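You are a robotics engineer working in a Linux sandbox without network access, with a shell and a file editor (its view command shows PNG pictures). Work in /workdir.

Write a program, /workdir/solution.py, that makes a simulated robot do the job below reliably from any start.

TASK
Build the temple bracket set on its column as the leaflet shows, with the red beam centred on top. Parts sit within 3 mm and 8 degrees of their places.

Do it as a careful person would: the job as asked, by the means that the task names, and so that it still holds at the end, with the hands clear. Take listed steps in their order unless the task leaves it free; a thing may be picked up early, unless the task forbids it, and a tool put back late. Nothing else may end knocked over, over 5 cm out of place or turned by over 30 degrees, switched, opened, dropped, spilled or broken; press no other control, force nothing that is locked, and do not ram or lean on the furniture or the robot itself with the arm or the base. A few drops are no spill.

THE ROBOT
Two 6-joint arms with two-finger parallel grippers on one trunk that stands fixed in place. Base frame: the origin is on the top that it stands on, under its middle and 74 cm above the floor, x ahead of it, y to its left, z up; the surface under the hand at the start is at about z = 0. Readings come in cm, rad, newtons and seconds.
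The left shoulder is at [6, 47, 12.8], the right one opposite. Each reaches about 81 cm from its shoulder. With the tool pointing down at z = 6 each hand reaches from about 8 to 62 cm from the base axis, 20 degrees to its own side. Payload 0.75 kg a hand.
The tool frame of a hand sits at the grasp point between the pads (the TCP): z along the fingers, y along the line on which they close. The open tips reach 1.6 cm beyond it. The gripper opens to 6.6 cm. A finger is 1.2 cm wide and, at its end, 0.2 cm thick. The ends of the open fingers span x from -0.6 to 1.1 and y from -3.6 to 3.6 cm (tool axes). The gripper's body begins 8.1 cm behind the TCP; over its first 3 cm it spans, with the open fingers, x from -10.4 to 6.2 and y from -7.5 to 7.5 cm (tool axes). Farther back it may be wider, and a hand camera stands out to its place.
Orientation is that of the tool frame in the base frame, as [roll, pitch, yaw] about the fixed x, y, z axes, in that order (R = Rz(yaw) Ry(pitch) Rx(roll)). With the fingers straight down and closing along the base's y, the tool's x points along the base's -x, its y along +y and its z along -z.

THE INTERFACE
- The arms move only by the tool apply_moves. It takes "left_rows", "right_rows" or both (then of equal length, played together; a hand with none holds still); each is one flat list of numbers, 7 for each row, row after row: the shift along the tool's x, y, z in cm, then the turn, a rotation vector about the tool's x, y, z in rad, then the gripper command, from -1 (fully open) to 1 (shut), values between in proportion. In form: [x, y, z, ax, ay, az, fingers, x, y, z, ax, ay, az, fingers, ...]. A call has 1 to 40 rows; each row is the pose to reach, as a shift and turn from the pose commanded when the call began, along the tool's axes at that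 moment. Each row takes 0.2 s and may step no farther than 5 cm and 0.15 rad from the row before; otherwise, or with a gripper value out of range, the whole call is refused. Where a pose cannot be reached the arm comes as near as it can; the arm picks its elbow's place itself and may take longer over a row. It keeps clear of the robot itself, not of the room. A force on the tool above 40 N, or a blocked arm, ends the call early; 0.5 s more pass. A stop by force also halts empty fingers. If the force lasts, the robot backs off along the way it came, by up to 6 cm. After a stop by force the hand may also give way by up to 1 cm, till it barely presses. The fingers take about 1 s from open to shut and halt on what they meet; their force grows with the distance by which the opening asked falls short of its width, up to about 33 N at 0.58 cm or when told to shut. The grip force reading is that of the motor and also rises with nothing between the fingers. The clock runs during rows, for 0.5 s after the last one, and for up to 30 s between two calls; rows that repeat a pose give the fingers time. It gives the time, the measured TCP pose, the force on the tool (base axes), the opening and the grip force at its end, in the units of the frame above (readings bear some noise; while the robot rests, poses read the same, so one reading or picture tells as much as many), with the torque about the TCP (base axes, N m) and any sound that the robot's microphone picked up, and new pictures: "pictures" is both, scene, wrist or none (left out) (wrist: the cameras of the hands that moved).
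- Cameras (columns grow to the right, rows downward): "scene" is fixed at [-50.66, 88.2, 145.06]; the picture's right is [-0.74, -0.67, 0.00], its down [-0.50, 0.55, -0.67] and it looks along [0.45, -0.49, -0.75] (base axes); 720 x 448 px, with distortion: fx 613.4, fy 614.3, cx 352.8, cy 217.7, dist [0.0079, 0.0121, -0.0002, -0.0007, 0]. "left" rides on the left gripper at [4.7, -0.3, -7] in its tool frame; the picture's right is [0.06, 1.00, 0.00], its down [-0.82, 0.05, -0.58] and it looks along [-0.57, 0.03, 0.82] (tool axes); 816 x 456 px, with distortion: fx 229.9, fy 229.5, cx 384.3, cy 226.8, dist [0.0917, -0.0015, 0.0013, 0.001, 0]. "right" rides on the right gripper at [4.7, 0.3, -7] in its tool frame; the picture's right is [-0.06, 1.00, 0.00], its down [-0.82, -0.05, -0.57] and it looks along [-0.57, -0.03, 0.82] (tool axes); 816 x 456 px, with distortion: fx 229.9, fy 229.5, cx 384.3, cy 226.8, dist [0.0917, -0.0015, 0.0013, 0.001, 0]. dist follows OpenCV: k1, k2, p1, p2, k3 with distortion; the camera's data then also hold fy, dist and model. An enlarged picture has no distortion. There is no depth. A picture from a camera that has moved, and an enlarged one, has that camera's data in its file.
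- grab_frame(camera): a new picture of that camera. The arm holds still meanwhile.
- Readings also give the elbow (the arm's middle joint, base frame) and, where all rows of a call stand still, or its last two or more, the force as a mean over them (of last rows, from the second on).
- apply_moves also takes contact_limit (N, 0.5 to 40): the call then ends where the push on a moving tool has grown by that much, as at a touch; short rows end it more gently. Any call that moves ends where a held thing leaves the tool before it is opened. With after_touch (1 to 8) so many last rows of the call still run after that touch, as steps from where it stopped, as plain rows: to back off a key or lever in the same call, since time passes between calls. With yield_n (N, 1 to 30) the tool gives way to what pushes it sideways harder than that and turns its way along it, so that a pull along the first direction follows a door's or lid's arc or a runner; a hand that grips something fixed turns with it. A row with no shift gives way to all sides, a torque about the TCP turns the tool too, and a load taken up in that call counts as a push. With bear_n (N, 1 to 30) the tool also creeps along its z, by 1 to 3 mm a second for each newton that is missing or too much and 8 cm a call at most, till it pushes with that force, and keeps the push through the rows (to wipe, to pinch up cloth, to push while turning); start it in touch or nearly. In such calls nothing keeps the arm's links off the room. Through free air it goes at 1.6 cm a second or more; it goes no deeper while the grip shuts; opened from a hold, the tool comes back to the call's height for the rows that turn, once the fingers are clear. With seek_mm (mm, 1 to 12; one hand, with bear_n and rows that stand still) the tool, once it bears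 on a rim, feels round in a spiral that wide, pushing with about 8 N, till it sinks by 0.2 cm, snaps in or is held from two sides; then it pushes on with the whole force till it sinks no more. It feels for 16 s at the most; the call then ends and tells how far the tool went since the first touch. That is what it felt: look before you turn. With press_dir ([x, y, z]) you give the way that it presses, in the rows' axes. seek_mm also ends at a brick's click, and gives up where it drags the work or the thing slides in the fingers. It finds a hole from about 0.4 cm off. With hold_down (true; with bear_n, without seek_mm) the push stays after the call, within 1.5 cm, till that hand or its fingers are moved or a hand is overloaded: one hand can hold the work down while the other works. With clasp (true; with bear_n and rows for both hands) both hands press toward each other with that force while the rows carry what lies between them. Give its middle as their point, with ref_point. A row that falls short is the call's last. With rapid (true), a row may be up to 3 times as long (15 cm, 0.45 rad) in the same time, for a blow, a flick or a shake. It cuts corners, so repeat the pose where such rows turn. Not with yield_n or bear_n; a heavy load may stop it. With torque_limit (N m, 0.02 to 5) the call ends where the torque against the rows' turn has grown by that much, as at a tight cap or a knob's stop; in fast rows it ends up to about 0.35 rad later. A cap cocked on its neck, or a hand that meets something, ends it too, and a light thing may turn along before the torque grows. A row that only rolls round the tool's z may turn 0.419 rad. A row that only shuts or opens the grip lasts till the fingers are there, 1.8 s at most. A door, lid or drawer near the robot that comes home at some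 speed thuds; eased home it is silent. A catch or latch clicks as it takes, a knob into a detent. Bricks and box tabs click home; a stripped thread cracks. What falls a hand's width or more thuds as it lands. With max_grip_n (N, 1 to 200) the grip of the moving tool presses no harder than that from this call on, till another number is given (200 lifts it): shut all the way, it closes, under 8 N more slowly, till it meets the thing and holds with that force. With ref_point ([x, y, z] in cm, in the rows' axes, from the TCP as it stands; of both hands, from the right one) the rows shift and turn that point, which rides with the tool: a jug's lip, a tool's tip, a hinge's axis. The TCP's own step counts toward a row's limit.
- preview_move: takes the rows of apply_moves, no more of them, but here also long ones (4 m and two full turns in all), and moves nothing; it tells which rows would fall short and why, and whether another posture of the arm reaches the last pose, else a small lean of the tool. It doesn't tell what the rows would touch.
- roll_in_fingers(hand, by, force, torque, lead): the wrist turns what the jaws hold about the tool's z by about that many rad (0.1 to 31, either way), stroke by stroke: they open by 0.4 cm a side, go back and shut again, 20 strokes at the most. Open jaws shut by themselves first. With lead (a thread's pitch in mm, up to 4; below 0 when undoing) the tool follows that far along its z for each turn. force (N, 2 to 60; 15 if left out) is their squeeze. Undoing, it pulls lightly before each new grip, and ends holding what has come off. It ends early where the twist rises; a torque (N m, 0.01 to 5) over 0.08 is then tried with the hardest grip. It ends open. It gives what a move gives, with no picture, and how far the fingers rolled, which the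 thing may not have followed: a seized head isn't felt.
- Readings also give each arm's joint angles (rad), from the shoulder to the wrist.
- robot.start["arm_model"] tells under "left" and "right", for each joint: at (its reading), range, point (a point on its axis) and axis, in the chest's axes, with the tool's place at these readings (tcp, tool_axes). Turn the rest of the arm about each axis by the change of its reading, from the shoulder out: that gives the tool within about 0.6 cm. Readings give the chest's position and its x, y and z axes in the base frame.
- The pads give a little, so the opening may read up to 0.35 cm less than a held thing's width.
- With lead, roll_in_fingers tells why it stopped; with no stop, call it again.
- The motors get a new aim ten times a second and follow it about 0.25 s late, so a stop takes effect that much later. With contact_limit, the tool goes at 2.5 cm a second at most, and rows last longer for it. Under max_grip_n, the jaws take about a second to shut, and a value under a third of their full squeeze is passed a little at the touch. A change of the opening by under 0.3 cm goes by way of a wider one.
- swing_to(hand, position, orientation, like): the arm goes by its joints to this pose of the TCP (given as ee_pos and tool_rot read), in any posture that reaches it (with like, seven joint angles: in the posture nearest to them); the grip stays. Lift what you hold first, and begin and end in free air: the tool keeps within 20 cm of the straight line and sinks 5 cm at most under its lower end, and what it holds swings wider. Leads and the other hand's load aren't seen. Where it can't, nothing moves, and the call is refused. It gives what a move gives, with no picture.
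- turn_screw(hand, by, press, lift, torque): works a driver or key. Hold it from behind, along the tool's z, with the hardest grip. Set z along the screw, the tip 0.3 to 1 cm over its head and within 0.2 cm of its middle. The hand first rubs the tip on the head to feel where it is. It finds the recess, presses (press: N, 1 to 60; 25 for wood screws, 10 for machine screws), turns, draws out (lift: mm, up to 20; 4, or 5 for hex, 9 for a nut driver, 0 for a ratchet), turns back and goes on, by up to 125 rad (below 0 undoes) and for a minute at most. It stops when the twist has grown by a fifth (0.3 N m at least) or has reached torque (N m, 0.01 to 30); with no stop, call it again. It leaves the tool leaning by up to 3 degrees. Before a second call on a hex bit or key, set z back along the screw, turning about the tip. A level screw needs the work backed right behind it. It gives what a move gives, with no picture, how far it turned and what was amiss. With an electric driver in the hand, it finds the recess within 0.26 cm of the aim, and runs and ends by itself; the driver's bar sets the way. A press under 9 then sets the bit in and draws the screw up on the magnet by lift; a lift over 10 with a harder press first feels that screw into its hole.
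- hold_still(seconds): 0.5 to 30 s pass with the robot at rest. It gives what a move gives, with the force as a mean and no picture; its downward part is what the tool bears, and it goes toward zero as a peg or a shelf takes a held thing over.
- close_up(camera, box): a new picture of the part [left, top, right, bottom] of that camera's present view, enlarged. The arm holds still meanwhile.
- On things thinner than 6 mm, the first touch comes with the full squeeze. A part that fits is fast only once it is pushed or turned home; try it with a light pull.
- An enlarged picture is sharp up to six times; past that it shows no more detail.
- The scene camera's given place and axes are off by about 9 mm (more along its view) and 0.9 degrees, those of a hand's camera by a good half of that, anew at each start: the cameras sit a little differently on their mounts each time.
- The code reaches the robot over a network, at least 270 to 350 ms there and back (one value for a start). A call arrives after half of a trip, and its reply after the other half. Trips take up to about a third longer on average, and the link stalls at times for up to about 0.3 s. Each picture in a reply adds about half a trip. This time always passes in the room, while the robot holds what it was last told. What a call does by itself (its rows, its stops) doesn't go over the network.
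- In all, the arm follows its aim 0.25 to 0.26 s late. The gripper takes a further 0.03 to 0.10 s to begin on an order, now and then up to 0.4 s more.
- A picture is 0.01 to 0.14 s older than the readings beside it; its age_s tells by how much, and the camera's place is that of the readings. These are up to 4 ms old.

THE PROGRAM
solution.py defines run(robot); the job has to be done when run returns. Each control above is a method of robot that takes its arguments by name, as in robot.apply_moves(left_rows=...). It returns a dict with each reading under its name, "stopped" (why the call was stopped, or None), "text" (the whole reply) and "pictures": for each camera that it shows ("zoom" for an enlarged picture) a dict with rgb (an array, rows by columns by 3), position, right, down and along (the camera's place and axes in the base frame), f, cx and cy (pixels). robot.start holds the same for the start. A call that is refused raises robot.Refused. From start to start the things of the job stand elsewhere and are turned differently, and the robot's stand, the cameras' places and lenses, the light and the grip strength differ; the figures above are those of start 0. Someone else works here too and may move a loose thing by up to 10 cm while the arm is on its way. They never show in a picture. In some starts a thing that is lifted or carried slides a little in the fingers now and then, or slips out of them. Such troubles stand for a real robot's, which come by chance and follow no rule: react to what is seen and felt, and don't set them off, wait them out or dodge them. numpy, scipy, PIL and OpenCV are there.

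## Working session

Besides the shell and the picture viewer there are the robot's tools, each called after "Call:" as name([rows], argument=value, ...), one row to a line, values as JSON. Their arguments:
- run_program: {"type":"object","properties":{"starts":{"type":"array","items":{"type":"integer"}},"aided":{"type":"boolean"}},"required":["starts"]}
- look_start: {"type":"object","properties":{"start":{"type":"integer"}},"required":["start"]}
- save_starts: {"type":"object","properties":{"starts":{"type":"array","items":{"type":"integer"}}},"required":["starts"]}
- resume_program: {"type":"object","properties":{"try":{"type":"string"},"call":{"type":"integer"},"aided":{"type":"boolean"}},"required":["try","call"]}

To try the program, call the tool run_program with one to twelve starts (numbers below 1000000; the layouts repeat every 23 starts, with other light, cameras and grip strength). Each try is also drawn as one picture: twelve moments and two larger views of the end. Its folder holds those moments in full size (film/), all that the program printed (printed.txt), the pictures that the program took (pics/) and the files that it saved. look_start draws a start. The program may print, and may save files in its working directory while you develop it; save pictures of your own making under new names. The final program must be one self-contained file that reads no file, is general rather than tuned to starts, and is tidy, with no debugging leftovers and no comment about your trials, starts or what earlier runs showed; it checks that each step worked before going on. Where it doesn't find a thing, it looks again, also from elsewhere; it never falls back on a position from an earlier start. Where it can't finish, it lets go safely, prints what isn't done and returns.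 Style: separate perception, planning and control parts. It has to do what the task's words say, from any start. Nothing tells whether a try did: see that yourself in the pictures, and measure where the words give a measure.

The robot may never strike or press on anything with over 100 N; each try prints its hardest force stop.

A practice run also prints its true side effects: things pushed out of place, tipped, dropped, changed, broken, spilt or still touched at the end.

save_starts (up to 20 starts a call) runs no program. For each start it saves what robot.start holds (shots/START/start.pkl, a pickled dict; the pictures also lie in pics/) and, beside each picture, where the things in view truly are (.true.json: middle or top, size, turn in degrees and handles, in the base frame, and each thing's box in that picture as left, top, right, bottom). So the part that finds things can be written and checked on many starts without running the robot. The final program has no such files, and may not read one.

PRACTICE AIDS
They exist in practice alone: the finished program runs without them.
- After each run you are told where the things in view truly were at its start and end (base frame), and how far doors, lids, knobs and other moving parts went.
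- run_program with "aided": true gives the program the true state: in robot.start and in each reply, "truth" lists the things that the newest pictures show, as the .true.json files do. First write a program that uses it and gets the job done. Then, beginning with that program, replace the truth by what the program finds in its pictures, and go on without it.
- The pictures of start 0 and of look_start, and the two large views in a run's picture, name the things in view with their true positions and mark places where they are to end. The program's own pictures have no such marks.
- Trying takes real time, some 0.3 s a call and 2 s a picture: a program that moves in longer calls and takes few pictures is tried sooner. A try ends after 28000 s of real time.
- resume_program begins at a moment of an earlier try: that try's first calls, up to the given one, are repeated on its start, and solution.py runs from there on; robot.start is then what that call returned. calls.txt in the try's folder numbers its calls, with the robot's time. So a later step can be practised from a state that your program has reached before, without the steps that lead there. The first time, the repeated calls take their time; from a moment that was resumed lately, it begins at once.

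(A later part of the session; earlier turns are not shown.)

```bash
cd /workdir && cat src/i_watch.py; grep -n "def lap_course" -A14 src/g_plan.py
```

```text
# ======================================================================
# Perception: keeping track of the bench
# ======================================================================

NEEDED = {kind: sum(step.kind is kind for step in STEPS) for kind in KINDS}
BENCH_LOW, BENCH_HIGH = np.array([0.0, -84.0]), np.array([76.0, 42.0])

# Likely errors along and about a part's own axes.
UNKNOWN_SEAT = np.array([0.25, 0.12, 0.45, 0.04, 0.06, 0.05])
SIDE_VIEW = np.array([0.6, 0.6, 0.3, 0.012, 0.012, 0.05])
TILTED = np.array([0.2, 0.2, 0.2, 0.03, 0.03, 0.02])
ASKEW = np.array([0.4, 0.4, 0.4, 0.15, 0.1, 0.1])
ASTRAY = np.array([0.6, 0.6, 0.3, 0.02, 0.02, 0.02])

# How far a held part is likely to shift about the pads, and how far it may slip, in the tool's axes.
IN_GRIP = np.array([0.06, 0.04, 0.05, 0.012, 0.025, 0.012])
SLIPPED = np.array([0.5, 0.1, 0.4, 0.03, 0.15, 0.04])


def play_of(kind):
    """How far a part can shift once it is built in."""
    if kind is LARGE_BLOCK:
        return np.array([0.03, 0.03, 0.01, 0.006, 0.006, 0.02])
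    if kind is SMALL_BLOCK:
        return np.array([0.03, 0.03, 0.015, 0.006, 0.006, 0.04])
    return np.array([0.08, 0.04, 0.015, 0.008, 0.008, 0.012])


class Bench:
    """What stands where, as the cameras show it."""

    def __init__(self, robot, arms):
        self.robot, self.arms = robot, arms
        lens = robot.start["pictures"]["scene"]
        self.scene = Body(None, camera_pose(lens))
        self.scene_view = Picture(lens, self.scene)
        self.loose, self.built, self.room = [], [], []
        self.glimpsed = {}  # parts that may be there, each with how sure it is
        self.left_end = 10.0
        self.side_camera = None  # the scene camera, swinging about the column
        self.side_view = None  # its latest picture

    def fixed(self):
        """What must not be touched. Left of the kit, the bench is taken to be full of other things."""
        self.left_end = max([self.left_end] + [part.corners[:, 1].max() for part in self.loose])
        return [TABLE, MAST, *BASES, Body(CLUTTER, pose((0, self.left_end, 0))), *self.room, *self.built]

    def unbuilt(self):
        return [kind for kind in KINDS if any(step.kind is kind for step in STEPS[len(self.built):])]

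    def missing(self):
        present = [part.kind for part in self.loose + self.built + [arm.held for arm in self.arms if arm.held]]
        return [kind for kind in KINDS for _ in range(present.count(kind), NEEDED[kind])]

    def vacant(self, part):
        """Whether a part could lie there: on the bench, short of its cluttered end, and not in another one."""
        on_bench = (BENCH_LOW - 3 < part.middle[:2]).all() and (part.middle[:2] < BENCH_HIGH - 5).all()
        return on_bench and not any(overlap(part, other) for other in self.loose + self.built)

    def suspects(self):
        """Glimpses that may be missing parts, the likeliest first."""
        missing = self.missing()
        return distinct({part: sureness for part, sureness in self.glimpsed.items()
                         if part.kind in missing and self.vacant(part)}, 0.18)

    def scene_picture(self, points, camera=None):
        pixels = np.clip(self.scene_view.project(np.array(points)), 0, self.scene_view.size)
        return enlarged(self.robot, "scene", camera or self.scene, [*pixels.min(0), *pixels.max(0)])

    def robot_bodies(self):
        return [MAST, *BASES, *(body for arm in self.arms for body in arm.bodies())]

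    def survey(self):
        """Looks the bench over with the scene camera."""
        self.glimpsed = {}
        covers = self.robot_bodies() + self.built + self.room[:1]
        for first in np.linspace(BENCH_LOW[1], BENCH_HIGH[1] - 42, 4):
            picture = self.scene_picture(cuboid((BENCH_LOW[0], BENCH_HIGH[0]), (first, first + 42), [0]))
            low, high = (BENCH_LOW[0] - 4, first - 8), (BENCH_HIGH[0], first + 50)
            self.glimpsed |= find_parts(picture, self.unbuilt(), low, high, covers=covers)

    def adopt(self, part):
        may_have_fallen = self.built and part.middle[1] < self.left_end + 4
        if part.kind in self.missing() and self.vacant(part) and (may_have_fallen or not fallen(part.pose)):
            self.loose.append(part)

    def forget(self, part):
        if part in self.loose:
            self.loose.remove(part)

    def measure_room(self):
        """Finds the leaflet, the wall behind it and the wall to the right."""
        picture = self.scene_picture(cuboid((20, 75), (-90, 30), [0]))
        leaflet = find_leaflet(picture)
        nearest = min([SHOULDER["right"][1] - 9] + [part.corners[:, 1].min() - 1.5 for part in self.loose])
        self.room = [leaflet, Body(WALL, pose((leaflet.pose[0, 3] + LEAFLET_DEPTH, 0, 0))), find_wall(picture, nearest)]

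    def recentre(self, arm):
        """Shifts all that the scene camera has placed so that it agrees with an arm's readings."""
        shift = -arm.error[:3] * (1, 1, 0)
        for body in {self.scene, arm.tool, *self.loose, *self.glimpsed}:
            body.local = shifted(body.local, shift)
        arm.errors_seen.clear()
        arm.confirm()

    def calibrate(self, arm):
        """Finds where the hand's camera sits, from the outline of the fingers."""
        picture, sigma = arm.look(0.2, 0.75), np.array([0.3, 0.3, 0.5, 0.005, 0.005, 0.005])
        for _ in range(4):
            matches = best_fit([picture], arm.fingers, {arm.camera: sigma}, tries=120, enough=1).values()
            if all(match.holds(0.92) for match in matches):
                break
        return all(match.holds(0.75) for match in matches)

    def scan(self, arm, centre, radius, reach=2.5, sought=None):
        """Looks for parts around a place with a hand's camera. Those that lie within reach of where
        they were known to be tell where the hand is. A sought part that is not there is given up."""
        picture = arm.look(0, 0.75)
        covers = arm.fingers + self.built
        doubt = np.array([0, 0, 0.6, 0.04, 0.04, 0])
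        found = find_parts(picture, self.unbuilt(), centre[:2] - radius, centre[:2] + radius, doubt, covers,
                           [sought] if sought else [])
        self.glimpsed |= {Part(part.kind, part.pose): sureness for part, sureness in found.items()}
        known = {part: old for part in found for old in self.loose if part.kind is old.kind and apart(part, old) < reach}
        parts = distinct({part: sureness + 0.25 * (part in known) for part, sureness in found.items()}, 0.8)
        if parts:
            freedom = {part: in_own_axes(part.pose, SLIDE) for part in parts}
            freedom[arm.tool] = np.array([0.05, 0.05, 0.5, 0.035, 0.035, 0.005])
            matches = best_fit([picture], parts, freedom, covers, tries=4)
            parts = [part for part in parts if matches[part].holds()]
        pairs = {}
        for part, old in sorted(itertools.product(parts, self.loose), key=lambda pair: apart(*pair)):
            if part.kind is old.kind and apart(part, old) < reach and part not in pairs and old not in pairs.values():
                pairs[part] = old
        unmoved = {part: old for part, old in pairs.items() if length(turn_between(part, old)[:2]) < 0.1}
        if unmoved:
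            register([arm.tool, *parts], unmoved)
            arm.confirm()
        if sought and sought not in pairs.values() and (parts or not self.sight(arm, sought, 0.8)):
            self.forget(sought)
        for part, old in pairs.items():
            if part in unmoved or old is sought:
                old.local = nearest_alike(old.kind, part.pose, old.pose)
        for part in parts:
            self.adopt(part)
        return bool(pairs)

    def rummage(self, arm, kind, centre):
        """Looks around a point for a part that leans on others or lies on top of them."""
        picture, known = arm.look(), self.built + self.loose
        best_fit([picture], known, {arm.tool: np.maximum(arm.doubt, TILTED)}, arm.fingers)
        pictures = [picture, self.side_picture(self.built)]
        for part in distinct(find_askew(pictures, kind, centre, self.robot_bodies() + known), 0.78):
            part.askew = True
            self.adopt(part)

    def sight(self, arm, part, share=0.6):
        """Finds the hand's pose over a part that it is about to take."""
        if part.rides_on(self.built[0]):
            return self.sight_structure(arm, part, play_of(part.kind), UNKNOWN_SEAT)
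        others = [other for other in self.loose if other is not part and apart(other, part) < 14]
        picture, covers = arm.look(), self.robot_bodies() + self.built
        freedom = {arm.tool: np.maximum(arm.doubt, TILTED / 2) * (2 if part.parent else 1), part: ASKEW * part.askew}
        before = {node: node.local for node in freedom}
        for widening in (1, 2):
            best_fit([picture], [part], scaled(freedom, widening), covers, 8 * widening ** 2)
            if fit([picture], [part], scaled(freedom, 0.5), covers + others)[part].holds(share):
                arm.confirm()
                return True
            restore(before)
        return False

    def sight_held(self, arm):
        """Finds the held part's pose in the hand."""
        part = arm.held
        play, wide_play = grip_plays(part)
        return settle([arm.look()], [part], {part: play}, {part: (wide_play, [part])}, arm.fingers)[part].holds(0.5)

    def side_picture(self, bodies):
        """A picture of the structure from the scene camera, whose pose is fitted to the bodies."""
        column = self.built[0].pose
        if not self.side_camera:
            self.side_camera = Body(None, self.scene.local)
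            self.side_camera.attach(Body(None, column))
        self.side_view = self.scene_picture(carry(column, round_taper([(9, 0), (13, 21)])), self.side_camera)
        pivot = self.side_camera.parent
        settle([self.side_view], bodies, {pivot: SIDE_VIEW / 6}, {pivot: (SIDE_VIEW, self.built)}, self.robot_bodies())
        return self.side_view

    def tipped_since(self, side_view, held):
        return movement(side_view, self.side_view, self.built[2:], self.robot_bodies() + [held]) > 0.95

    def sight_structure(self, arm, part, play, wide_play, free_error=None):
        """Finds the hand's pose at the structure, and that of a part on or over it, from above and from the side.

        Parts that follow the hand would pass for a change of its error, were it not held to the free error.
        """
        bodies, pictures = [*self.built, part], [arm.look()]
        freedom = {arm.tool: arm.doubt, **{old: play_of(old.kind) for old in self.built[1:]}, part: play}
        before = {node: node.local for node in freedom}
        for doubt in (np.maximum(arm.doubt, TILTED), ASTRAY, ASTRAY):
            matches = settle(pictures, bodies, freedom, {arm.tool: (doubt, self.built)}, arm.fingers)
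            if overall([matches[old] for old in self.built]).holds(0.55):
                break
            restore(before)
        else:
            self.find_structure()
            return False
        pictures.append(self.side_picture(bodies))
        freedom |= {self.side_camera.parent: SIDE_VIEW / 6, arm.tool: np.minimum(arm.doubt, TILTED / 3)}
        arm.tool.expected = None if free_error is None else moved(arm.reading, free_error)
        matches = settle(pictures, bodies, freedom, {part: (wide_play, [part])}, self.robot_bodies())
        arm.confirm()
        return matches[part].holds(0.5)

    def find_structure(self):
        """Finds the structure with the scene camera, in case it has been moved."""
        column, covers = self.built[0], self.robot_bodies()
        picture, before = self.scene_picture(carry(column.pose, round_taper([(19, 0), (22, 20)]))), column.local
        matches = settle([picture], self.built, {column: 2 * SLIDE}, {}, covers)
        for _ in range(150):
            if overall(matches.values()).holds(0.7, 40):
                break
            column.local = before @ upright(*RANDOM.uniform(-11, 11, 2), 0, RANDOM.normal(0, 0.3))
            fit([picture], self.built, {column: 4 * SLIDE}, covers)
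            matches = fit([picture], self.built, {column: SLIDE}, covers)
        if not overall(matches.values()).holds(0.7, 40) or unlikeness(column.local, before) < 1:
            column.local = before
        else:
            self.side_camera = None


def grip_plays(part):
    """How far a held part is likely to have shifted, and how far it may have slipped."""
    lengthwise = np.array([0.2 * (part.kind is BEAM), 0, 0, 0, 0, 0])  # its ends are out of sight when it is taken
    wedged = np.array([0, 0, 0, 0.1 * (part.kind is SMALL_BLOCK), 0, 0])
    return in_own_axes(part.local, IN_GRIP) + lengthwise, in_own_axes(part.local, SLIPPED + wedged)


def apart(first, second):
    return length((first.middle - second.middle)[:2])


def turn_between(first, second):
    return difference(second.pose, nearest_alike(first.kind, first.pose, second.pose))[3:]


def register(bodies, pairs):
    """Turns and shifts bodies together so that the new poses in the pairs agree with the old ones."""
    turns = np.array([turn_between(new, old)[2] for new, old in pairs.items()])
    turns = turns[np.abs(turns) < 0.15]
    change = upright(0, 0, 0, np.median(turns) if turns.size else 0)
    change[:2, 3] = np.median([old.middle - carry(change, new.middle) for new, old in pairs.items()], axis=0)[:2]
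    for body in bodies:
        body.local = change @ body.local


240:def lap_course(end, height):
241-    """A black arm's pose over its seat on the way in: shifted and tilted toward the end in the hand."""
242-    along = np.interp(height, (0.4, 0.95, 1.0, 2.3), (0, -0.06, 0.22, 0.43))
243-    return pose((end * along, 0, height), rot_y(0.12 * end * ramp(height, 0.3, 1.0)))
244-
245-
246-def building_costs(arm, step, seat, grasps, obstacles, headroom):
247-    """Costs of building a part in, for each of the alike poses and each grasp."""
248-    costs = place_costs(arm, step.kind, seat, grasps, obstacles, step.entry + headroom)
249-    if step.kind.material == BLACK:
250-        entering = [replace(grasp, tool=lap_course(hand_end(grasp), step.entry) @ grasp.tool) for grasp in grasps]
251-        costs = np.maximum(costs, place_costs(arm, step.kind, seat, entering, obstacles, headroom))
252-    return costs
253-
254-
```

```bash
cd /workdir && cat src/a_head.py src/b_kit.py
```

```text
"""Builds the temple bracket set on its column.

Lengths are in cm, angles in rad, poses are 4 x 4 matrices in the base frame.
The file has four parts: geometry, perception, planning and control.
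"""
import itertools
from dataclasses import dataclass, replace

import cv2
import numpy as np
from scipy.linalg import block_diag
from scipy.ndimage import gaussian_filter1d, maximum_filter1d, median_filter, uniform_filter1d
from scipy.spatial import ConvexHull
from scipy.spatial.transform import Rotation

# ======================================================================
# Geometry
# ======================================================================

UP = np.array([0.0, 0.0, 1.0])
RANDOM = np.random.default_rng(0)


def rot(vector):
    return cv2.Rodrigues(np.asarray(vector, float))[0]


def rotvec(matrix):
    return Rotation.from_matrix(matrix).as_rotvec()


def rot_x(angle):
    return rot([angle, 0, 0])


def rot_y(angle):
    return rot([0, angle, 0])


def rot_z(angle):
    return rot([0, 0, angle])


def pose(position=(0, 0, 0), rotation=None):
    result = np.eye(4)
    result[:3, 3] = position
    if rotation is not None:
        result[:3, :3] = rotation
    return result


def upright(x, y, z, yaw):
    return pose((x, y, z), rot_z(yaw))


def inverse(frame):
    return pose(-frame[:3, :3].T @ frame[:3, 3], frame[:3, :3].T)


def carry(frame, points):
    """Points given in a frame, expressed in the frame's parent."""
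    return np.asarray(points, float) @ frame[:3, :3].T + frame[:3, 3]


def shifted(frame, shift):
    return pose(frame[:3, 3] + shift, frame[:3, :3])


def moved(frame, step):
    """The frame after a shift and a turn about its origin, both in base axes."""
    return pose(frame[:3, 3] + step[:3], rot(step[3:]) @ frame[:3, :3])


def difference(frame, origin):
    """The step for which moved(origin, step) is the frame."""
    return np.r_[frame[:3, 3] - origin[:3, 3], rotvec(frame[:3, :3] @ origin[:3, :3].T)]


def offset_from(frame, origin):
    """Shift and turn of a frame from another, in the axes of the other."""
    return difference(inverse(origin) @ frame, np.eye(4))


def yaw_of(frame):
    return np.arctan2(frame[1, 0], frame[0, 0])


def tilt_of(frame):
    return np.arccos(np.clip(frame[2, 2], -1, 1))


def wrap(angle, period=2 * np.pi):
    return (angle + period / 2) % period - period / 2


def length(vector):
    return np.sqrt(np.einsum("...i,...i", vector, vector))


def unlikeness(frame, other):
    """About how far apart a part's points lie in two poses."""
    return length(difference(frame, other) * (1, 1, 1, 8, 8, 8))


def in_own_axes(frame, play):
    """Likely errors along and about the axes of a frame's parent, taken into the frame's own."""
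    return length(np.kron(np.eye(2), frame[:3, :3].T) * play)


def ramp(value, low, high):
    """0 at low, 1 at high, linear between them."""
    return np.clip((value - low) / (high - low), 0, 1)


ANYTHING, WOOD, REDDISH, RED, BLACK, GOLD, STONE, PRINT, UNSURE = range(9)


class Solid:
    """A convex piece of one material."""

    def __init__(self, corners, material=UNSURE):
        self.corners = np.array(corners, float)
        self.material = material
        self.centre = (self.corners.min(0) + self.corners.max(0)) / 2
        self.radius = length(self.corners - self.centre).max()
        hull = ConvexHull(self.corners)
        self.planes = np.unique(hull.equations.round(6) + 0.0, axis=0)
        normals = hull.equations[:, :3]
        self.edges = np.array([
            [*self.corners[np.delete(hull.simplices[face], k)], normals[face], normals[other]]
            for (face, k), other in np.ndenumerate(hull.neighbors)
            if other > face and normals[face] @ normals[other] < 0.9995])


class Shape:
    """A rigid union of solids. An edge holds its two ends and its two faces' normals."""

    def __init__(self, solids):
        self.solids = solids
        self.edges = np.concatenate([solid.edges for solid in solids])
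        self.corners = np.concatenate([solid.corners for solid in solids])
        self.low, self.high = self.corners.min(0), self.corners.max(0)
        self.middle = (self.low + self.high) / 2

    def distance(self, points, limit):
        """Distance of points from the surface, below zero inside, cut off at the limit."""
        bound = length(np.maximum(np.maximum(self.low - points, points - self.high), 0))
        result = np.minimum(bound, limit)
        near = bound < limit
        if near.any():
            gap = np.min([(points[near] @ solid.planes[:, :3].T + solid.planes[:, 3]).max(1)
                          for solid in self.solids], axis=0)
            result[near] = np.minimum(np.where(gap > 0, np.maximum(gap, bound[near]), gap), limit)
        return result


def resting(shape, rotation):
    """The pose in which a shape, turned so, touches the table with its middle over the origin."""
    corners = shape.corners @ rotation.T
    return pose(-(corners.min(0) + corners.max(0) * (1, 1, 0)) / (2, 2, 1), rotation)


class Body:
    """A frame that may have a shape, and that rides on its parent."""

    def __init__(self, shape=None, local=np.eye(4), parent=None):
        self.shape, self.local, self.parent = shape, local, parent
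        self.expected = None  # the local pose that fits are drawn to, if not the last one

    @property
    def pose(self):
        return self.parent.pose @ self.local if self.parent else self.local

    def rides_on(self, other):
        return self is other or (self.parent is not None and self.parent.rides_on(other))

    def attach(self, parent):
        self.local = inverse(parent.pose) @ self.pose if parent else self.pose
        self.parent, self.expected = parent, None


def cuboid(xs, ys, zs):
    return list(itertools.product(xs, ys, zs))


def block(xs, ys, zs):
    return Shape([Solid(cuboid(xs, ys, zs))])


def square_taper(levels, x=0.0):
    return [point for half, z in levels for point in cuboid((x - half, x + half), (-half, half), [z])]


def round_taper(levels):
    angles = np.arange(36) * np.pi / 18
    return [(r * np.cos(angle), r * np.sin(angle), z) for r, z in levels for angle in angles]


# ======================================================================
# The kit. A part's origin is the middle of its underside, and its x axis
# runs along its length or its channel.
# ======================================================================

COLUMN_TOP = 7.8
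LARGE_FLOOR = 2.0
SMALL_FLOOR = 1.3
ARM_HEIGHT = 2.6
INNER_PEG = 5.34
OUTER_PEG = 9.04
FOOT = np.array([7.02, 5.22, 1.75])


def column_shape():
    return Shape([
        Solid(cuboid((-FOOT[0], FOOT[0]), (-FOOT[1], FOOT[1]), (0, FOOT[2])), STONE),
        Solid(round_taper([(2.8, FOOT[2]), (3.2, 2.64), (2.95, 2.82)]), RED),
        Solid(round_taper([(2.42, 2.7), (2.42, 6.92), (2.12, COLUMN_TOP)]), RED),
        Solid(square_taper([(0.8, COLUMN_TOP), (0.8, 8.65), (0.7, 9.0)]), WOOD)])


def large_block_shape():
    ears = [Solid(cuboid((i * 0.96, i * 2.85), (j * 0.96, j * 2.85), (LARGE_FLOOR, 3.5)), WOOD)
            for i in (-1, 1) for j in (-1, 1)]
    levels = [(2.1, 0), (2.5, 0.63), (2.85, 1.37), (2.85, LARGE_FLOOR)]
    return Shape([Solid(square_taper(levels), WOOD)] + ears)


def small_block_shape():
    ears = [Solid(cuboid((-1.55, 1.55), (j * 0.96, j * 1.55), (SMALL_FLOOR, 2.3)), WOOD)
            for j in (-1, 1)]
    levels = [(1.18, 0), (1.55, 0.76), (1.55, SMALL_FLOOR)]
    return Shape([Solid(square_taper(levels), WOOD)] + ears)


def arm_shape(half_length, material, pegs):
    """Reddish arms are notched from above, black ones from below."""
    def rim(x, z, chamfer):
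        narrow = 0.9 - abs(chamfer)
        return cuboid([x], (-narrow, narrow), [z]) + cuboid([x], (-0.9, 0.9), [z + chamfer])

    notch, chamfer = 0.95, 0.15
    underside = [(notch, 0)] + [(half_length - back, z) for back, z in
                                [(3, 0), (1.85, 0.07), (0.9, 0.36), (0.3, 0.8), (0, 1.4)]]
    solids = [Solid(sum((rim(i * x, z, chamfer) + rim(i * x, ARM_HEIGHT, -chamfer)
                         for x, z in underside), []), material) for i in (-1, 1)]
    outer = (0, chamfer) if material == REDDISH else (ARM_HEIGHT, -chamfer)
    bridge = sum((rim(x, *outer) + rim(x, ARM_HEIGHT / 2, 0) for x in (-notch, notch)), [])
    peg = [(0.4, ARM_HEIGHT), (0.4, ARM_HEIGHT + 0.38), (0.28, ARM_HEIGHT + 0.6)]
    return Shape(solids + [Solid(bridge, material)] + [Solid(square_taper(peg, x), WOOD) for x in pegs])


def beam_shape():
    profile = [(0.77, 0), (0.895, 0.12), (0.895, 1.75), (0.64, 2.22), (0.28, 2.41)]
    return Shape([
        Solid([point for y, z in profile for point in cuboid(span, (-y, y), [z])], material)
        for span, material in [((-11.33, 11.33), RED), ((-12, -11.33), GOLD), ((11.33, 12), GOLD)]])


@dataclass(eq=False)
class Kind:
    name: str
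    shape: Shape
    material: int
    period: float = np.pi  # the turn after which it looks the same
    falls: tuple = ((np.pi / 2, 0, 0),)  # the turns after which it lies still when it has fallen over


COLUMN = Kind("column", column_shape(), RED, np.pi, ())
LARGE_BLOCK = Kind("large block", large_block_shape(), WOOD, np.pi / 2, ((np.pi, 0, 0), (np.pi / 2, 0, 0), (1, 0, 0)))
SMALL_BLOCK = Kind("small block", small_block_shape(), WOOD, np.pi,
                   ((np.pi, 0, 0), (np.pi / 2, 0, 0), (0, np.pi / 2, 0), (1.12, 0, 0), (0, 1.12, 0)))
SHORT_REDDISH = Kind("short reddish arm", arm_shape(6.8, REDDISH, (-INNER_PEG, INNER_PEG)), REDDISH)
SHORT_BLACK = Kind("short black arm", arm_shape(6.8, BLACK, (-INNER_PEG, INNER_PEG)), BLACK)
LONG_REDDISH = Kind("long reddish arm", arm_shape(10.6, REDDISH, (-OUTER_PEG, OUTER_PEG)), REDDISH)
LONG_BLACK = Kind("long black arm", arm_shape(10.0, BLACK, (0,)), BLACK)
BEAM = Kind("red beam", beam_shape(), RED)
KINDS = [COLUMN, BEAM, LONG_REDDISH, LONG_BLACK, LARGE_BLOCK, SHORT_REDDISH, SHORT_BLACK, SMALL_BLOCK]


class Part(Body):
    askew = False  # whether it leans on other things, so that the table tells nothing of its pose

    def __init__(self, kind, local, parent=None):
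        super().__init__(kind.shape, local, parent)
        self.kind = kind

    @property
    def corners(self):
        return carry(self.pose, self.shape.corners)

    @property
    def middle(self):
        return carry(self.pose, self.shape.middle)


def fallen(frame):
    return tilt_of(frame) > 0.8


def alike_poses(kind, frame):
    return [frame @ upright(0, 0, 0, turn) for turn in np.arange(0, 6.2, kind.period)]


def nearest_alike(kind, frame, other):
    return min(alike_poses(kind, frame), key=lambda alike: length(difference(alike, other)[3:]))


@dataclass(eq=False)
class Step:
    """One part of the leaflet. Steps refer to each other by their numbers; the column is 0."""
    kind: Kind
    place: np.ndarray  # in the column's frame
    base: int  # the step whose part it moves with
    entry: float  # height over its place at which it begins to engage
    across: tuple = ()  # steps whose channels or notches must take it
    along: tuple = ()  # steps between which it must be centred lengthwise


def leaflet_steps():
    short = COLUMN_TOP + LARGE_FLOOR
    lower = short + ARM_HEIGHT
    long = lower + SMALL_FLOOR
    upper = long + ARM_HEIGHT
    cross = np.pi / 2
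    return [
        Step(COLUMN, np.eye(4), 0, 0),
        Step(LARGE_BLOCK, upright(0, 0, COLUMN_TOP, 0), 0, 1.2),
        Step(SHORT_REDDISH, upright(0, 0, short, 0), 1, 1.5),
        Step(SHORT_BLACK, upright(0, 0, short, cross), 1, ARM_HEIGHT, across=(1,)),
        Step(SMALL_BLOCK, upright(0, INNER_PEG, lower, cross), 3, 0.6),
        Step(SMALL_BLOCK, upright(0, -INNER_PEG, lower, cross), 3, 0.6),
        Step(SMALL_BLOCK, upright(INNER_PEG, 0, lower, 0), 2, 0.6),
        Step(SMALL_BLOCK, upright(-INNER_PEG, 0, lower, 0), 2, 0.6),
        Step(LONG_REDDISH, upright(0, 0, long, 0), 1, 1.0, across=(6, 7), along=(4, 5)),
        Step(LONG_BLACK, upright(0, 0, long, cross), 1, ARM_HEIGHT, across=(4, 5), along=(2,)),
        Step(SMALL_BLOCK, upright(0, 0, upper, 0), 9, 0.6),
        Step(SMALL_BLOCK, upright(OUTER_PEG, 0, upper, 0), 8, 0.6),
        Step(SMALL_BLOCK, upright(-OUTER_PEG, 0, upper, 0), 8, 0.6),
        Step(BEAM, upright(0, 0, upper + SMALL_FLOOR, 0), 8, 1.0, across=(10, 11, 12), along=(0, 10))]


STEPS = leaflet_steps()


def finger_shape(side):
    """A finger as the hand's camera sees it, from its pad. Only its end is known exactly."""
    def section(z, back, front, inner, outer):
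        return [(back, side * inner, z), (back, side * outer, z),
                (front, side * inner, z), (front, side * outer, z)]

    middle = section(-1, -1.155, 1.22, 0.25, 1.34)
    return Shape([
        Solid(section(1.5, -0.25, 0.75, 0, 0.16) + middle, BLACK),
        Solid(section(-1, -1.25, 1.3, 0.15, 1.45) + section(-6.5, -3.5, 2.7, 0.6, 4.2))])


FINGERS = {side: finger_shape(side) for side in (-1, 1)}

# The hand behind the fingers: rail, wrist, camera bracket and camera.
HAND_BOXES = [((-2, 2), (-7.6, 7.6), (-10.3, -7.3)), ((-3.6, 3), (-3, 3), (-22, -10.3)),
              ((-11.2, -3.6), (-2.2, 2.2), (-14.4, -10.4)), ((2, 6.3), (-1, 1), (-9.4, -7.2))]
```

```bash
cd /workdir && cat src/c_fit.py; awk 'length>120{print FILENAME": "FNR": "length}' src/*.py; python3 -m pyflakes --version; python3 -m pycodestyle --version
```

```text
# ======================================================================
# Perception: fitting shapes to the edges in a picture
# ======================================================================

# Each material's log(red / green) and log(green / blue), less those of grey things.
TINT = np.array([(0, 0), (0.13, 0.3), (0.45, 0.2), (0.85, 0.12), (-0.02, -0.05), (0.2, 0.7)] + 3 * [(0, 0)])
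BLOOM = 0.3  # pixels by which a material may seem to spread over its neighbours

# A fit's rounds: first and last window (in likely errors), least window (in pixels),
# thinning of the samples, and the weight of one sample.
ROUNDS = [(1, 0.1, 1.5, 2, 0.15), (0.2, 0.02, 1, 1.5, 0.3), (0.04, 0.005, 0.7, 1, 0.5)]


def tint_of(rgb):
    return -np.diff(np.log(np.maximum(rgb, 0) + 10), axis=-1)


class Picture:
    """A picture without distortion, and the camera that took it."""

    def __init__(self, data, camera):
        self.rgb = np.asarray(data["rgb"], np.float32)
        self.size = np.array(self.rgb.shape[1::-1])
        self.focal = data["f"]
        self.centre = np.array([data["cx"], data["cy"]])
        self.camera = camera

    def project(self, points):
        local = carry(inverse(self.camera.pose), points)
        return local[..., :2] / np.maximum(local[..., 2:], 0.01) * self.focal + self.centre

    def rays(self, pixels):
        flat = (pixels - self.centre) / self.focal
        return np.c_[flat, np.ones(len(flat))] @ self.camera.pose[:3, :3].T

    def holds(self, pixels, border=0):
        return ((pixels >= border) & (pixels <= self.size - 1 - border)).all(-1)


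def burnt_out(rgb):
    """How likely a colour is too bright for its tint to show, as that of pale wood is in the sun."""
    return ramp(rgb[..., :2].max(-1), 215, 245) * ramp(rgb[..., 1], 190, 215)


def read_pixels(image, pixels):
    return cv2.remap(image, pixels.astype(np.float32), None, cv2.INTER_LINEAR,
                     borderMode=cv2.BORDER_REPLICATE)


def cast(bodies, eye, rays):
    """Depth, normal and material of what each ray meets first."""
    depth = np.full(len(rays), 1e4)
    normal = np.zeros_like(rays)
    material = np.full(len(rays), ANYTHING)
    unit = rays / length(rays)[:, None]
    for body in bodies:
        frame = body.pose
        origin = carry(inverse(frame), eye)
        for solid in body.shape.solids:
            toward = frame[:3, :3] @ (solid.centre - origin)
            close = np.flatnonzero(toward @ toward - (unit @ toward) ** 2 < solid.radius ** 2)
            if not close.size:
                continue
            normals = solid.planes[:, :3] @ frame[:3, :3].T
            slope = rays[close] @ normals.T + 1e-12
            crossing = -(solid.planes[:, :3] @ origin + solid.planes[:, 3]) / slope
            entries = np.where(slope < 0, crossing, -np.inf)
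            entry = entries.max(1)
            hit = (entry > 0) & (entry < np.where(slope > 0, crossing, np.inf).min(1)) & (entry < depth[close])
            depth[close[hit]] = entry[hit]
            normal[close[hit]] = normals[entries[hit].argmax(1)]
            material[close[hit]] = solid.material
    return depth, normal, material


def edge_points(body, picture, spacing):
    """Points along a body's contours and sharp front edges, and the edges' directions."""
    frame = body.pose
    start, end, first, second = body.shape.edges.transpose(1, 0, 2)
    eye = carry(inverse(frame), picture.camera.pose[:3, 3])
    facing = ((eye - start) * first).sum(1) > 0, ((eye - start) * second).sum(1) > 0
    drawn = (facing[0] != facing[1]) | (facing[0] & ((first * second).sum(1) < 0.6))
    angle = np.arctan2(length(np.cross(start - eye, end - eye)), ((start - eye) * (end - eye)).sum(1))
    counts = np.diff(np.cumsum(drawn * angle * picture.focal / spacing).astype(int), prepend=0)
    edge = np.repeat(np.arange(len(counts)), counts)
    share = (np.arange(len(edge)) - (np.cumsum(counts) - counts)[edge] + 0.5) / counts[edge]
    run = (end - start)[edge]
    return carry(frame, start[edge] + share[:, None] * run), run @ frame[:3, :3].T


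class Outline:
    """Samples of the edges that the bodies should show in a picture."""

    def __init__(self, picture, bodies, spacing, covers=()):
        self.picture, self.bodies = picture, bodies
        found = [edge_points(body, picture, spacing) for body in bodies]
        owner = np.repeat(np.arange(len(bodies)), [len(points) for points, _ in found])
        points, runs = map(np.concatenate, zip(*found))
        inside = picture.holds(picture.project(points), 5)
        owner, points, runs = owner[inside], points[inside], runs[inside]
        pixels = picture.project(points)
        along = picture.project(points + 1e-3 * runs) - pixels
        across = along @ [[0, 1], [-1, 0]] / (length(along)[:, None] + 1e-12)

        eye = picture.camera.pose[:3, 3]
        rays = picture.rays(np.concatenate([pixels - 2 * across, pixels + 2 * across, pixels]))
        depth, normal, material = cast([*bodies, *covers], eye, rays)
        step = np.abs(((eye + rays * depth[:, None] - np.tile(points, (3, 1))) * normal).sum(1))
        depth, material, step = (values.reshape(3, -1) for values in (depth, material, step))
        normal = normal.reshape(3, -1, 3)
        visible = depth[2] > (points - eye) @ picture.camera.pose[:3, 2] - 0.03
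        sides = material[:2]
        fold = ((normal[0] * normal[1]).sum(1) < 0.8) | (step[:2].max(0) > 0.2)
        real = (sides[0] != sides[1]) | (fold & np.isin(sides[0], (WOOD, REDDISH, RED)))
        keep = visible & real & (sides != UNSURE).all(0)
        self.owner, self.points = owner[keep], points[keep]
        self.pixels, self.across = pixels[keep], across[keep]
        self.sides = sides[:, keep]
        self.contrast = self.sides[0] != self.sides[1]

    def slopes(self, nodes):
        """How far each sample shifts across its edge as each node moves along and about its own axes."""
        camera = self.picture.camera
        local = carry(inverse(camera.pose), self.points)
        pull = np.c_[self.across, -(self.across * local[:, :2]).sum(1) / local[:, 2]]
        pull = pull @ camera.pose[:3, :3].T * self.picture.focal / local[:, 2:]
        columns = [np.zeros((len(pull), 0))]
        for node in nodes:
            frame = node.pose
            sign = np.array([body.rides_on(node) for body in self.bodies], int) - camera.rides_on(node)
            twist = np.cross(self.points - frame[:3, 3], pull)
            columns.append(np.c_[pull @ frame[:3, :3], twist @ frame[:3, :3]] * sign[self.owner, None])
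        return np.hstack(columns)

    def bloom_slopes(self):
        each = np.eye(len(TINT))
        return each[self.sides[0]] - each[self.sides[1]]

    def rarity(self):
        """Weights by which the few samples on a long part's ends count as much as the many along it."""
        peers = (self.owner[:, None] == self.owner) & self.contrast
        return 1 / (((self.across @ self.across.T) ** 4 * peers).sum(1) + 12)

    def candidates(self, reach):
        """Offsets of the picture's edges near each sample, and how well each suits the materials."""
        if not len(self.pixels):
            return np.zeros((0, 6)), np.zeros((0, 6))
        steps = np.arange(-reach - 3, reach + 4)
        line = self.pixels[:, None] + steps[:, None] * self.across[:, None]
        along = (self.across @ [[0, 1], [-1, 0]])[:, None]
        profile = np.mean([read_pixels(self.picture.rgb, line + k * along) for k in range(-2, 3)], axis=0)
        rough = self.contrast & np.isin(self.sides, (STONE, ANYTHING)).all(0)
        if rough.any():  # stone differs from the table by its speckles alone
            strips = [read_pixels(self.picture.rgb, line[rough] + k * along[rough]) for k in range(-12, 13, 2)]
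            profile[rough] = 130 * np.tanh(np.std(strips, axis=0) / (0.15 * np.mean(strips, axis=0) + 2))
        change = length(gaussian_filter1d(profile, 0.9, axis=1, order=1))
        before, here, after = change[:, 2:-4], change[:, 3:-3], change[:, 4:-2]
        peak = (here > before) & (here >= after) & (here > 0.5 * np.maximum(change[:, 1:-5], change[:, 5:-1]))
        offset = steps[3:-3] + np.clip(0.5 * (before - after) / np.minimum(before - 2 * here + after, -1e-6), -1, 1)

        smooth = gaussian_filter1d(profile, 0.8, axis=1)
        faint = 1.5 + 0.025 * (smooth[:, 3:-3].mean(-1) + 10)
        weight = peak * here ** 2 / (here ** 2 + faint ** 2) * self.picture.holds(line[:, 3:-3], 2)
        weight = weight * self.suitability(smooth, rough)
        best = np.argsort(-weight, axis=1)[:, :6]
        return np.take_along_axis(offset, best, 1), np.take_along_axis(weight, best, 1)

    def suitability(self, profile, rough):
        """How well the colours to either side of each point of a profile suit the sample's materials."""
        tint, light, burnt = tint_of(profile), np.log(profile.mean(-1) + 10), burnt_out(profile)
        tint_step, light_step = tint[:, 6:] - tint[:, :-6], light[:, 6:] - light[:, :-6]
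        wanted = (TINT[self.sides[1]] - TINT[self.sides[0]])[:, None]
        size = length(wanted) + 1e-6
        share = (tint_step * wanted).sum(-1) / size
        tinted = ramp(share / size, 0.1, 0.4) * ramp(share / (length(tint_step) + 1e-6), 0.6, 0.85)
        darker = self.sides == np.where(rough, ANYTHING, BLACK)
        brightening = light_step * np.where(darker[0], 1, -1)[:, None]
        dark = np.where(rough[:, None], ramp(brightening, 0.2, 0.7), 0.3 + 0.7 * ramp(brightening, 0.05, 0.35))
        alike = 0.7 * ramp(length(tint_step), 0.45, 0.25)
        pale = np.isin(self.sides, (WOOD, GOLD))[..., None]
        sunlit = np.where(light_step < 0, pale[0] * burnt[:, :-6], pale[1] * burnt[:, 6:])
        return np.maximum(np.where(size > 0.2, tinted, np.where(self.contrast[:, None], dark, alike)),
                          0.5 * sunlit * ramp(np.abs(light_step), 0.08, 0.2))


@dataclass
class Match:
    """How well a body's outline lies on edges of the pictures."""
    samples: int  # on borders between materials
    border: float  # share of those that lie on a suitable edge
    folds: float  # strength of the edges under the samples within one material

    def holds(self, share=0.6, samples=12):
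        return self.samples >= samples and self.border >= share


def agree(slopes, offsets, weights, stiffness, start, widths, trust):
    """The step that brings samples onto edges, looked for in ever narrower windows."""
    step = np.zeros(len(start))
    for width in widths:
        miss = offsets - (slopes @ step)[:, None]
        odds = weights * np.exp(-0.5 * (miss / width[:, None]) ** 2)
        odds *= (trust / width ** 2 / (odds.sum(1) + 0.15))[:, None]
        normal = slopes.T @ (slopes * odds.sum(1)[:, None]) + np.diag(stiffness)
        step = np.linalg.solve(normal, slopes.T @ (odds * offsets).sum(1) - stiffness * start)
    return step


def fit(pictures, bodies, freedom, covers=(), spacing=5.0, scatter=0.0):
    """Moves nodes so that the bodies lie on the pictures' edges, and gives each body's Match.

    freedom maps each node that may move to its likely error along and about its own axes.
    With scatter, the search begins that many likely errors off, at random.
    """
    nodes = list(freedom)
    expected = [node.local if node.expected is None else node.expected for node in nodes]
    for node in nodes:
        node.local = node.local @ moved(np.eye(4), scatter * RANDOM.normal(size=6) * freedom[node])
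    blooms = len(pictures) * len(TINT)
    sigma = np.concatenate([*freedom.values(), np.full(blooms, BLOOM)]) + 1e-5
    for wide, narrow, floor, thinning, trust in ROUNDS:
        outlines = [Outline(picture, bodies, spacing * thinning, covers) for picture in pictures]
        slopes = np.c_[np.concatenate([outline.slopes(nodes) for outline in outlines]),
                       block_diag(*(outline.bloom_slopes() for outline in outlines))]
        spread = np.minimum(length(slopes * sigma), 40)
        reach = int(min(2.5 * wide * spread.max(initial=0) + 5, 70))
        offsets, weights = map(np.concatenate, zip(*(outline.candidates(reach) for outline in outlines)))
        contrast = np.concatenate([outline.contrast for outline in outlines])
        usable = weights * (contrast | (spread * wide < 4))[:, None]
        start = np.concatenate([*(offset_from(node.local, old) for node, old in zip(nodes, expected)),
                                np.zeros(blooms)])
        widths = np.hypot(floor, np.geomspace(wide, narrow, 10)[:, None] * spread)
        step = agree(slopes, offsets, usable, sigma ** -2, start, widths, trust)
        for node, own in zip(nodes, step[:-blooms].reshape(-1, 6)):
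            node.local = node.local @ moved(np.eye(4), own)

    strength = (weights * (np.abs(offsets - (slopes @ step)[:, None]) < 1.5)).max(1)
    owner = np.concatenate([outline.owner for outline in outlines])
    rarity = np.concatenate([outline.rarity() for outline in outlines])
    matches = {}
    for index, body in enumerate(bodies):
        border, folds = (owner == index) & contrast, strength[(owner == index) & ~contrast]
        matches[body] = Match(border.sum(), rarity[border] @ (strength[border] > 0.15) / (rarity[border].sum() + 1e-9),
                              folds.sum() / (len(folds) + 2))
    return matches


def overall(matches):
    """The Match of several bodies together."""
    counts = np.array([match.samples for match in matches])
    shares = counts / max(counts.sum(), 1)
    return Match(counts.sum(), shares @ [match.border for match in matches],
                 shares @ [match.folds for match in matches])


def best_fit(pictures, bodies, freedom, covers=(), tries=6, enough=0.88, witnesses=None):
    """Fits from several beginnings, until one is good enough, and keeps the best."""
    beginning = {node: node.local for node in freedom}
    results = []
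    for attempt in range(tries):
        restore(beginning)
        matches = fit(pictures, bodies, freedom, covers, scatter=1.2 * (attempt > 0))
        total = overall([matches[body] for body in witnesses or bodies])
        merit = total.border * total.samples / (total.samples + 5)
        results.append((merit + 0.2 * total.folds, matches, {node: node.local for node in freedom}))
        if merit >= enough:
            break
    _, matches, poses = max(results, key=lambda result: result[0])
    restore(poses)
    return matches


def settle(pictures, bodies, freedom, wide, covers):
    """A fit that searches farther where it must. wide maps nodes to their greater
    likely errors and to the bodies that show whether the node has been found."""
    matches = best_fit(pictures, bodies, freedom, covers, 3, 0.8)
    for node, (sigma, witnesses) in wide.items():
        near = overall([matches[body] for body in witnesses])
        if near.border < 0.8:
            before, expected = {node: node.local for node in freedom}, node.expected
            best_fit(pictures, bodies, {node: sigma}, covers, 10, witnesses=witnesses)
            node.expected = None if expected is None else node.local
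            farther = best_fit(pictures, bodies, freedom, covers, 1)
            far = overall([farther[body] for body in witnesses])
            if far.border * min(far.samples / max(near.samples, 1), 1) > near.border + 0.05:
                matches = farther
            else:
                restore(before)
                node.expected = expected
    return matches


def movement(before, after, bodies, covers):
    """By about how many pixels the bodies' edges have moved between two pictures from one place."""
    outline = Outline(before, bodies, 4, covers)
    pixels = outline.pixels[outline.candidates(3)[1].max(1) > 0.3]
    first, second = (cv2.GaussianBlur(picture.rgb, None, 2) for picture in (before, after))
    change, slope = (cv2.blur(length(values) ** 2, (5, 5))
                     for values in (second - first, np.dstack(np.gradient(first, axis=(0, 1)))))
    return np.median(read_pixels(np.sqrt(change / (slope + 1)), pixels[None])) if len(pixels) > 20 else 0.0


def scaled(freedom, factor):
    return {node: factor * sigma for node, sigma in freedom.items()}


def restore(poses):
    for node, local in poses.items():
        node.local = local


src/d_find.py: 218: 122
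src/g_plan.py: 324: 123
src/h_arm.py: 162: 124
src/h_arm.py: 212: 127
src/i_watch.py: 124: 121
python3.13: No module named pyflakes
python3.13: No module named pycodestyle
```

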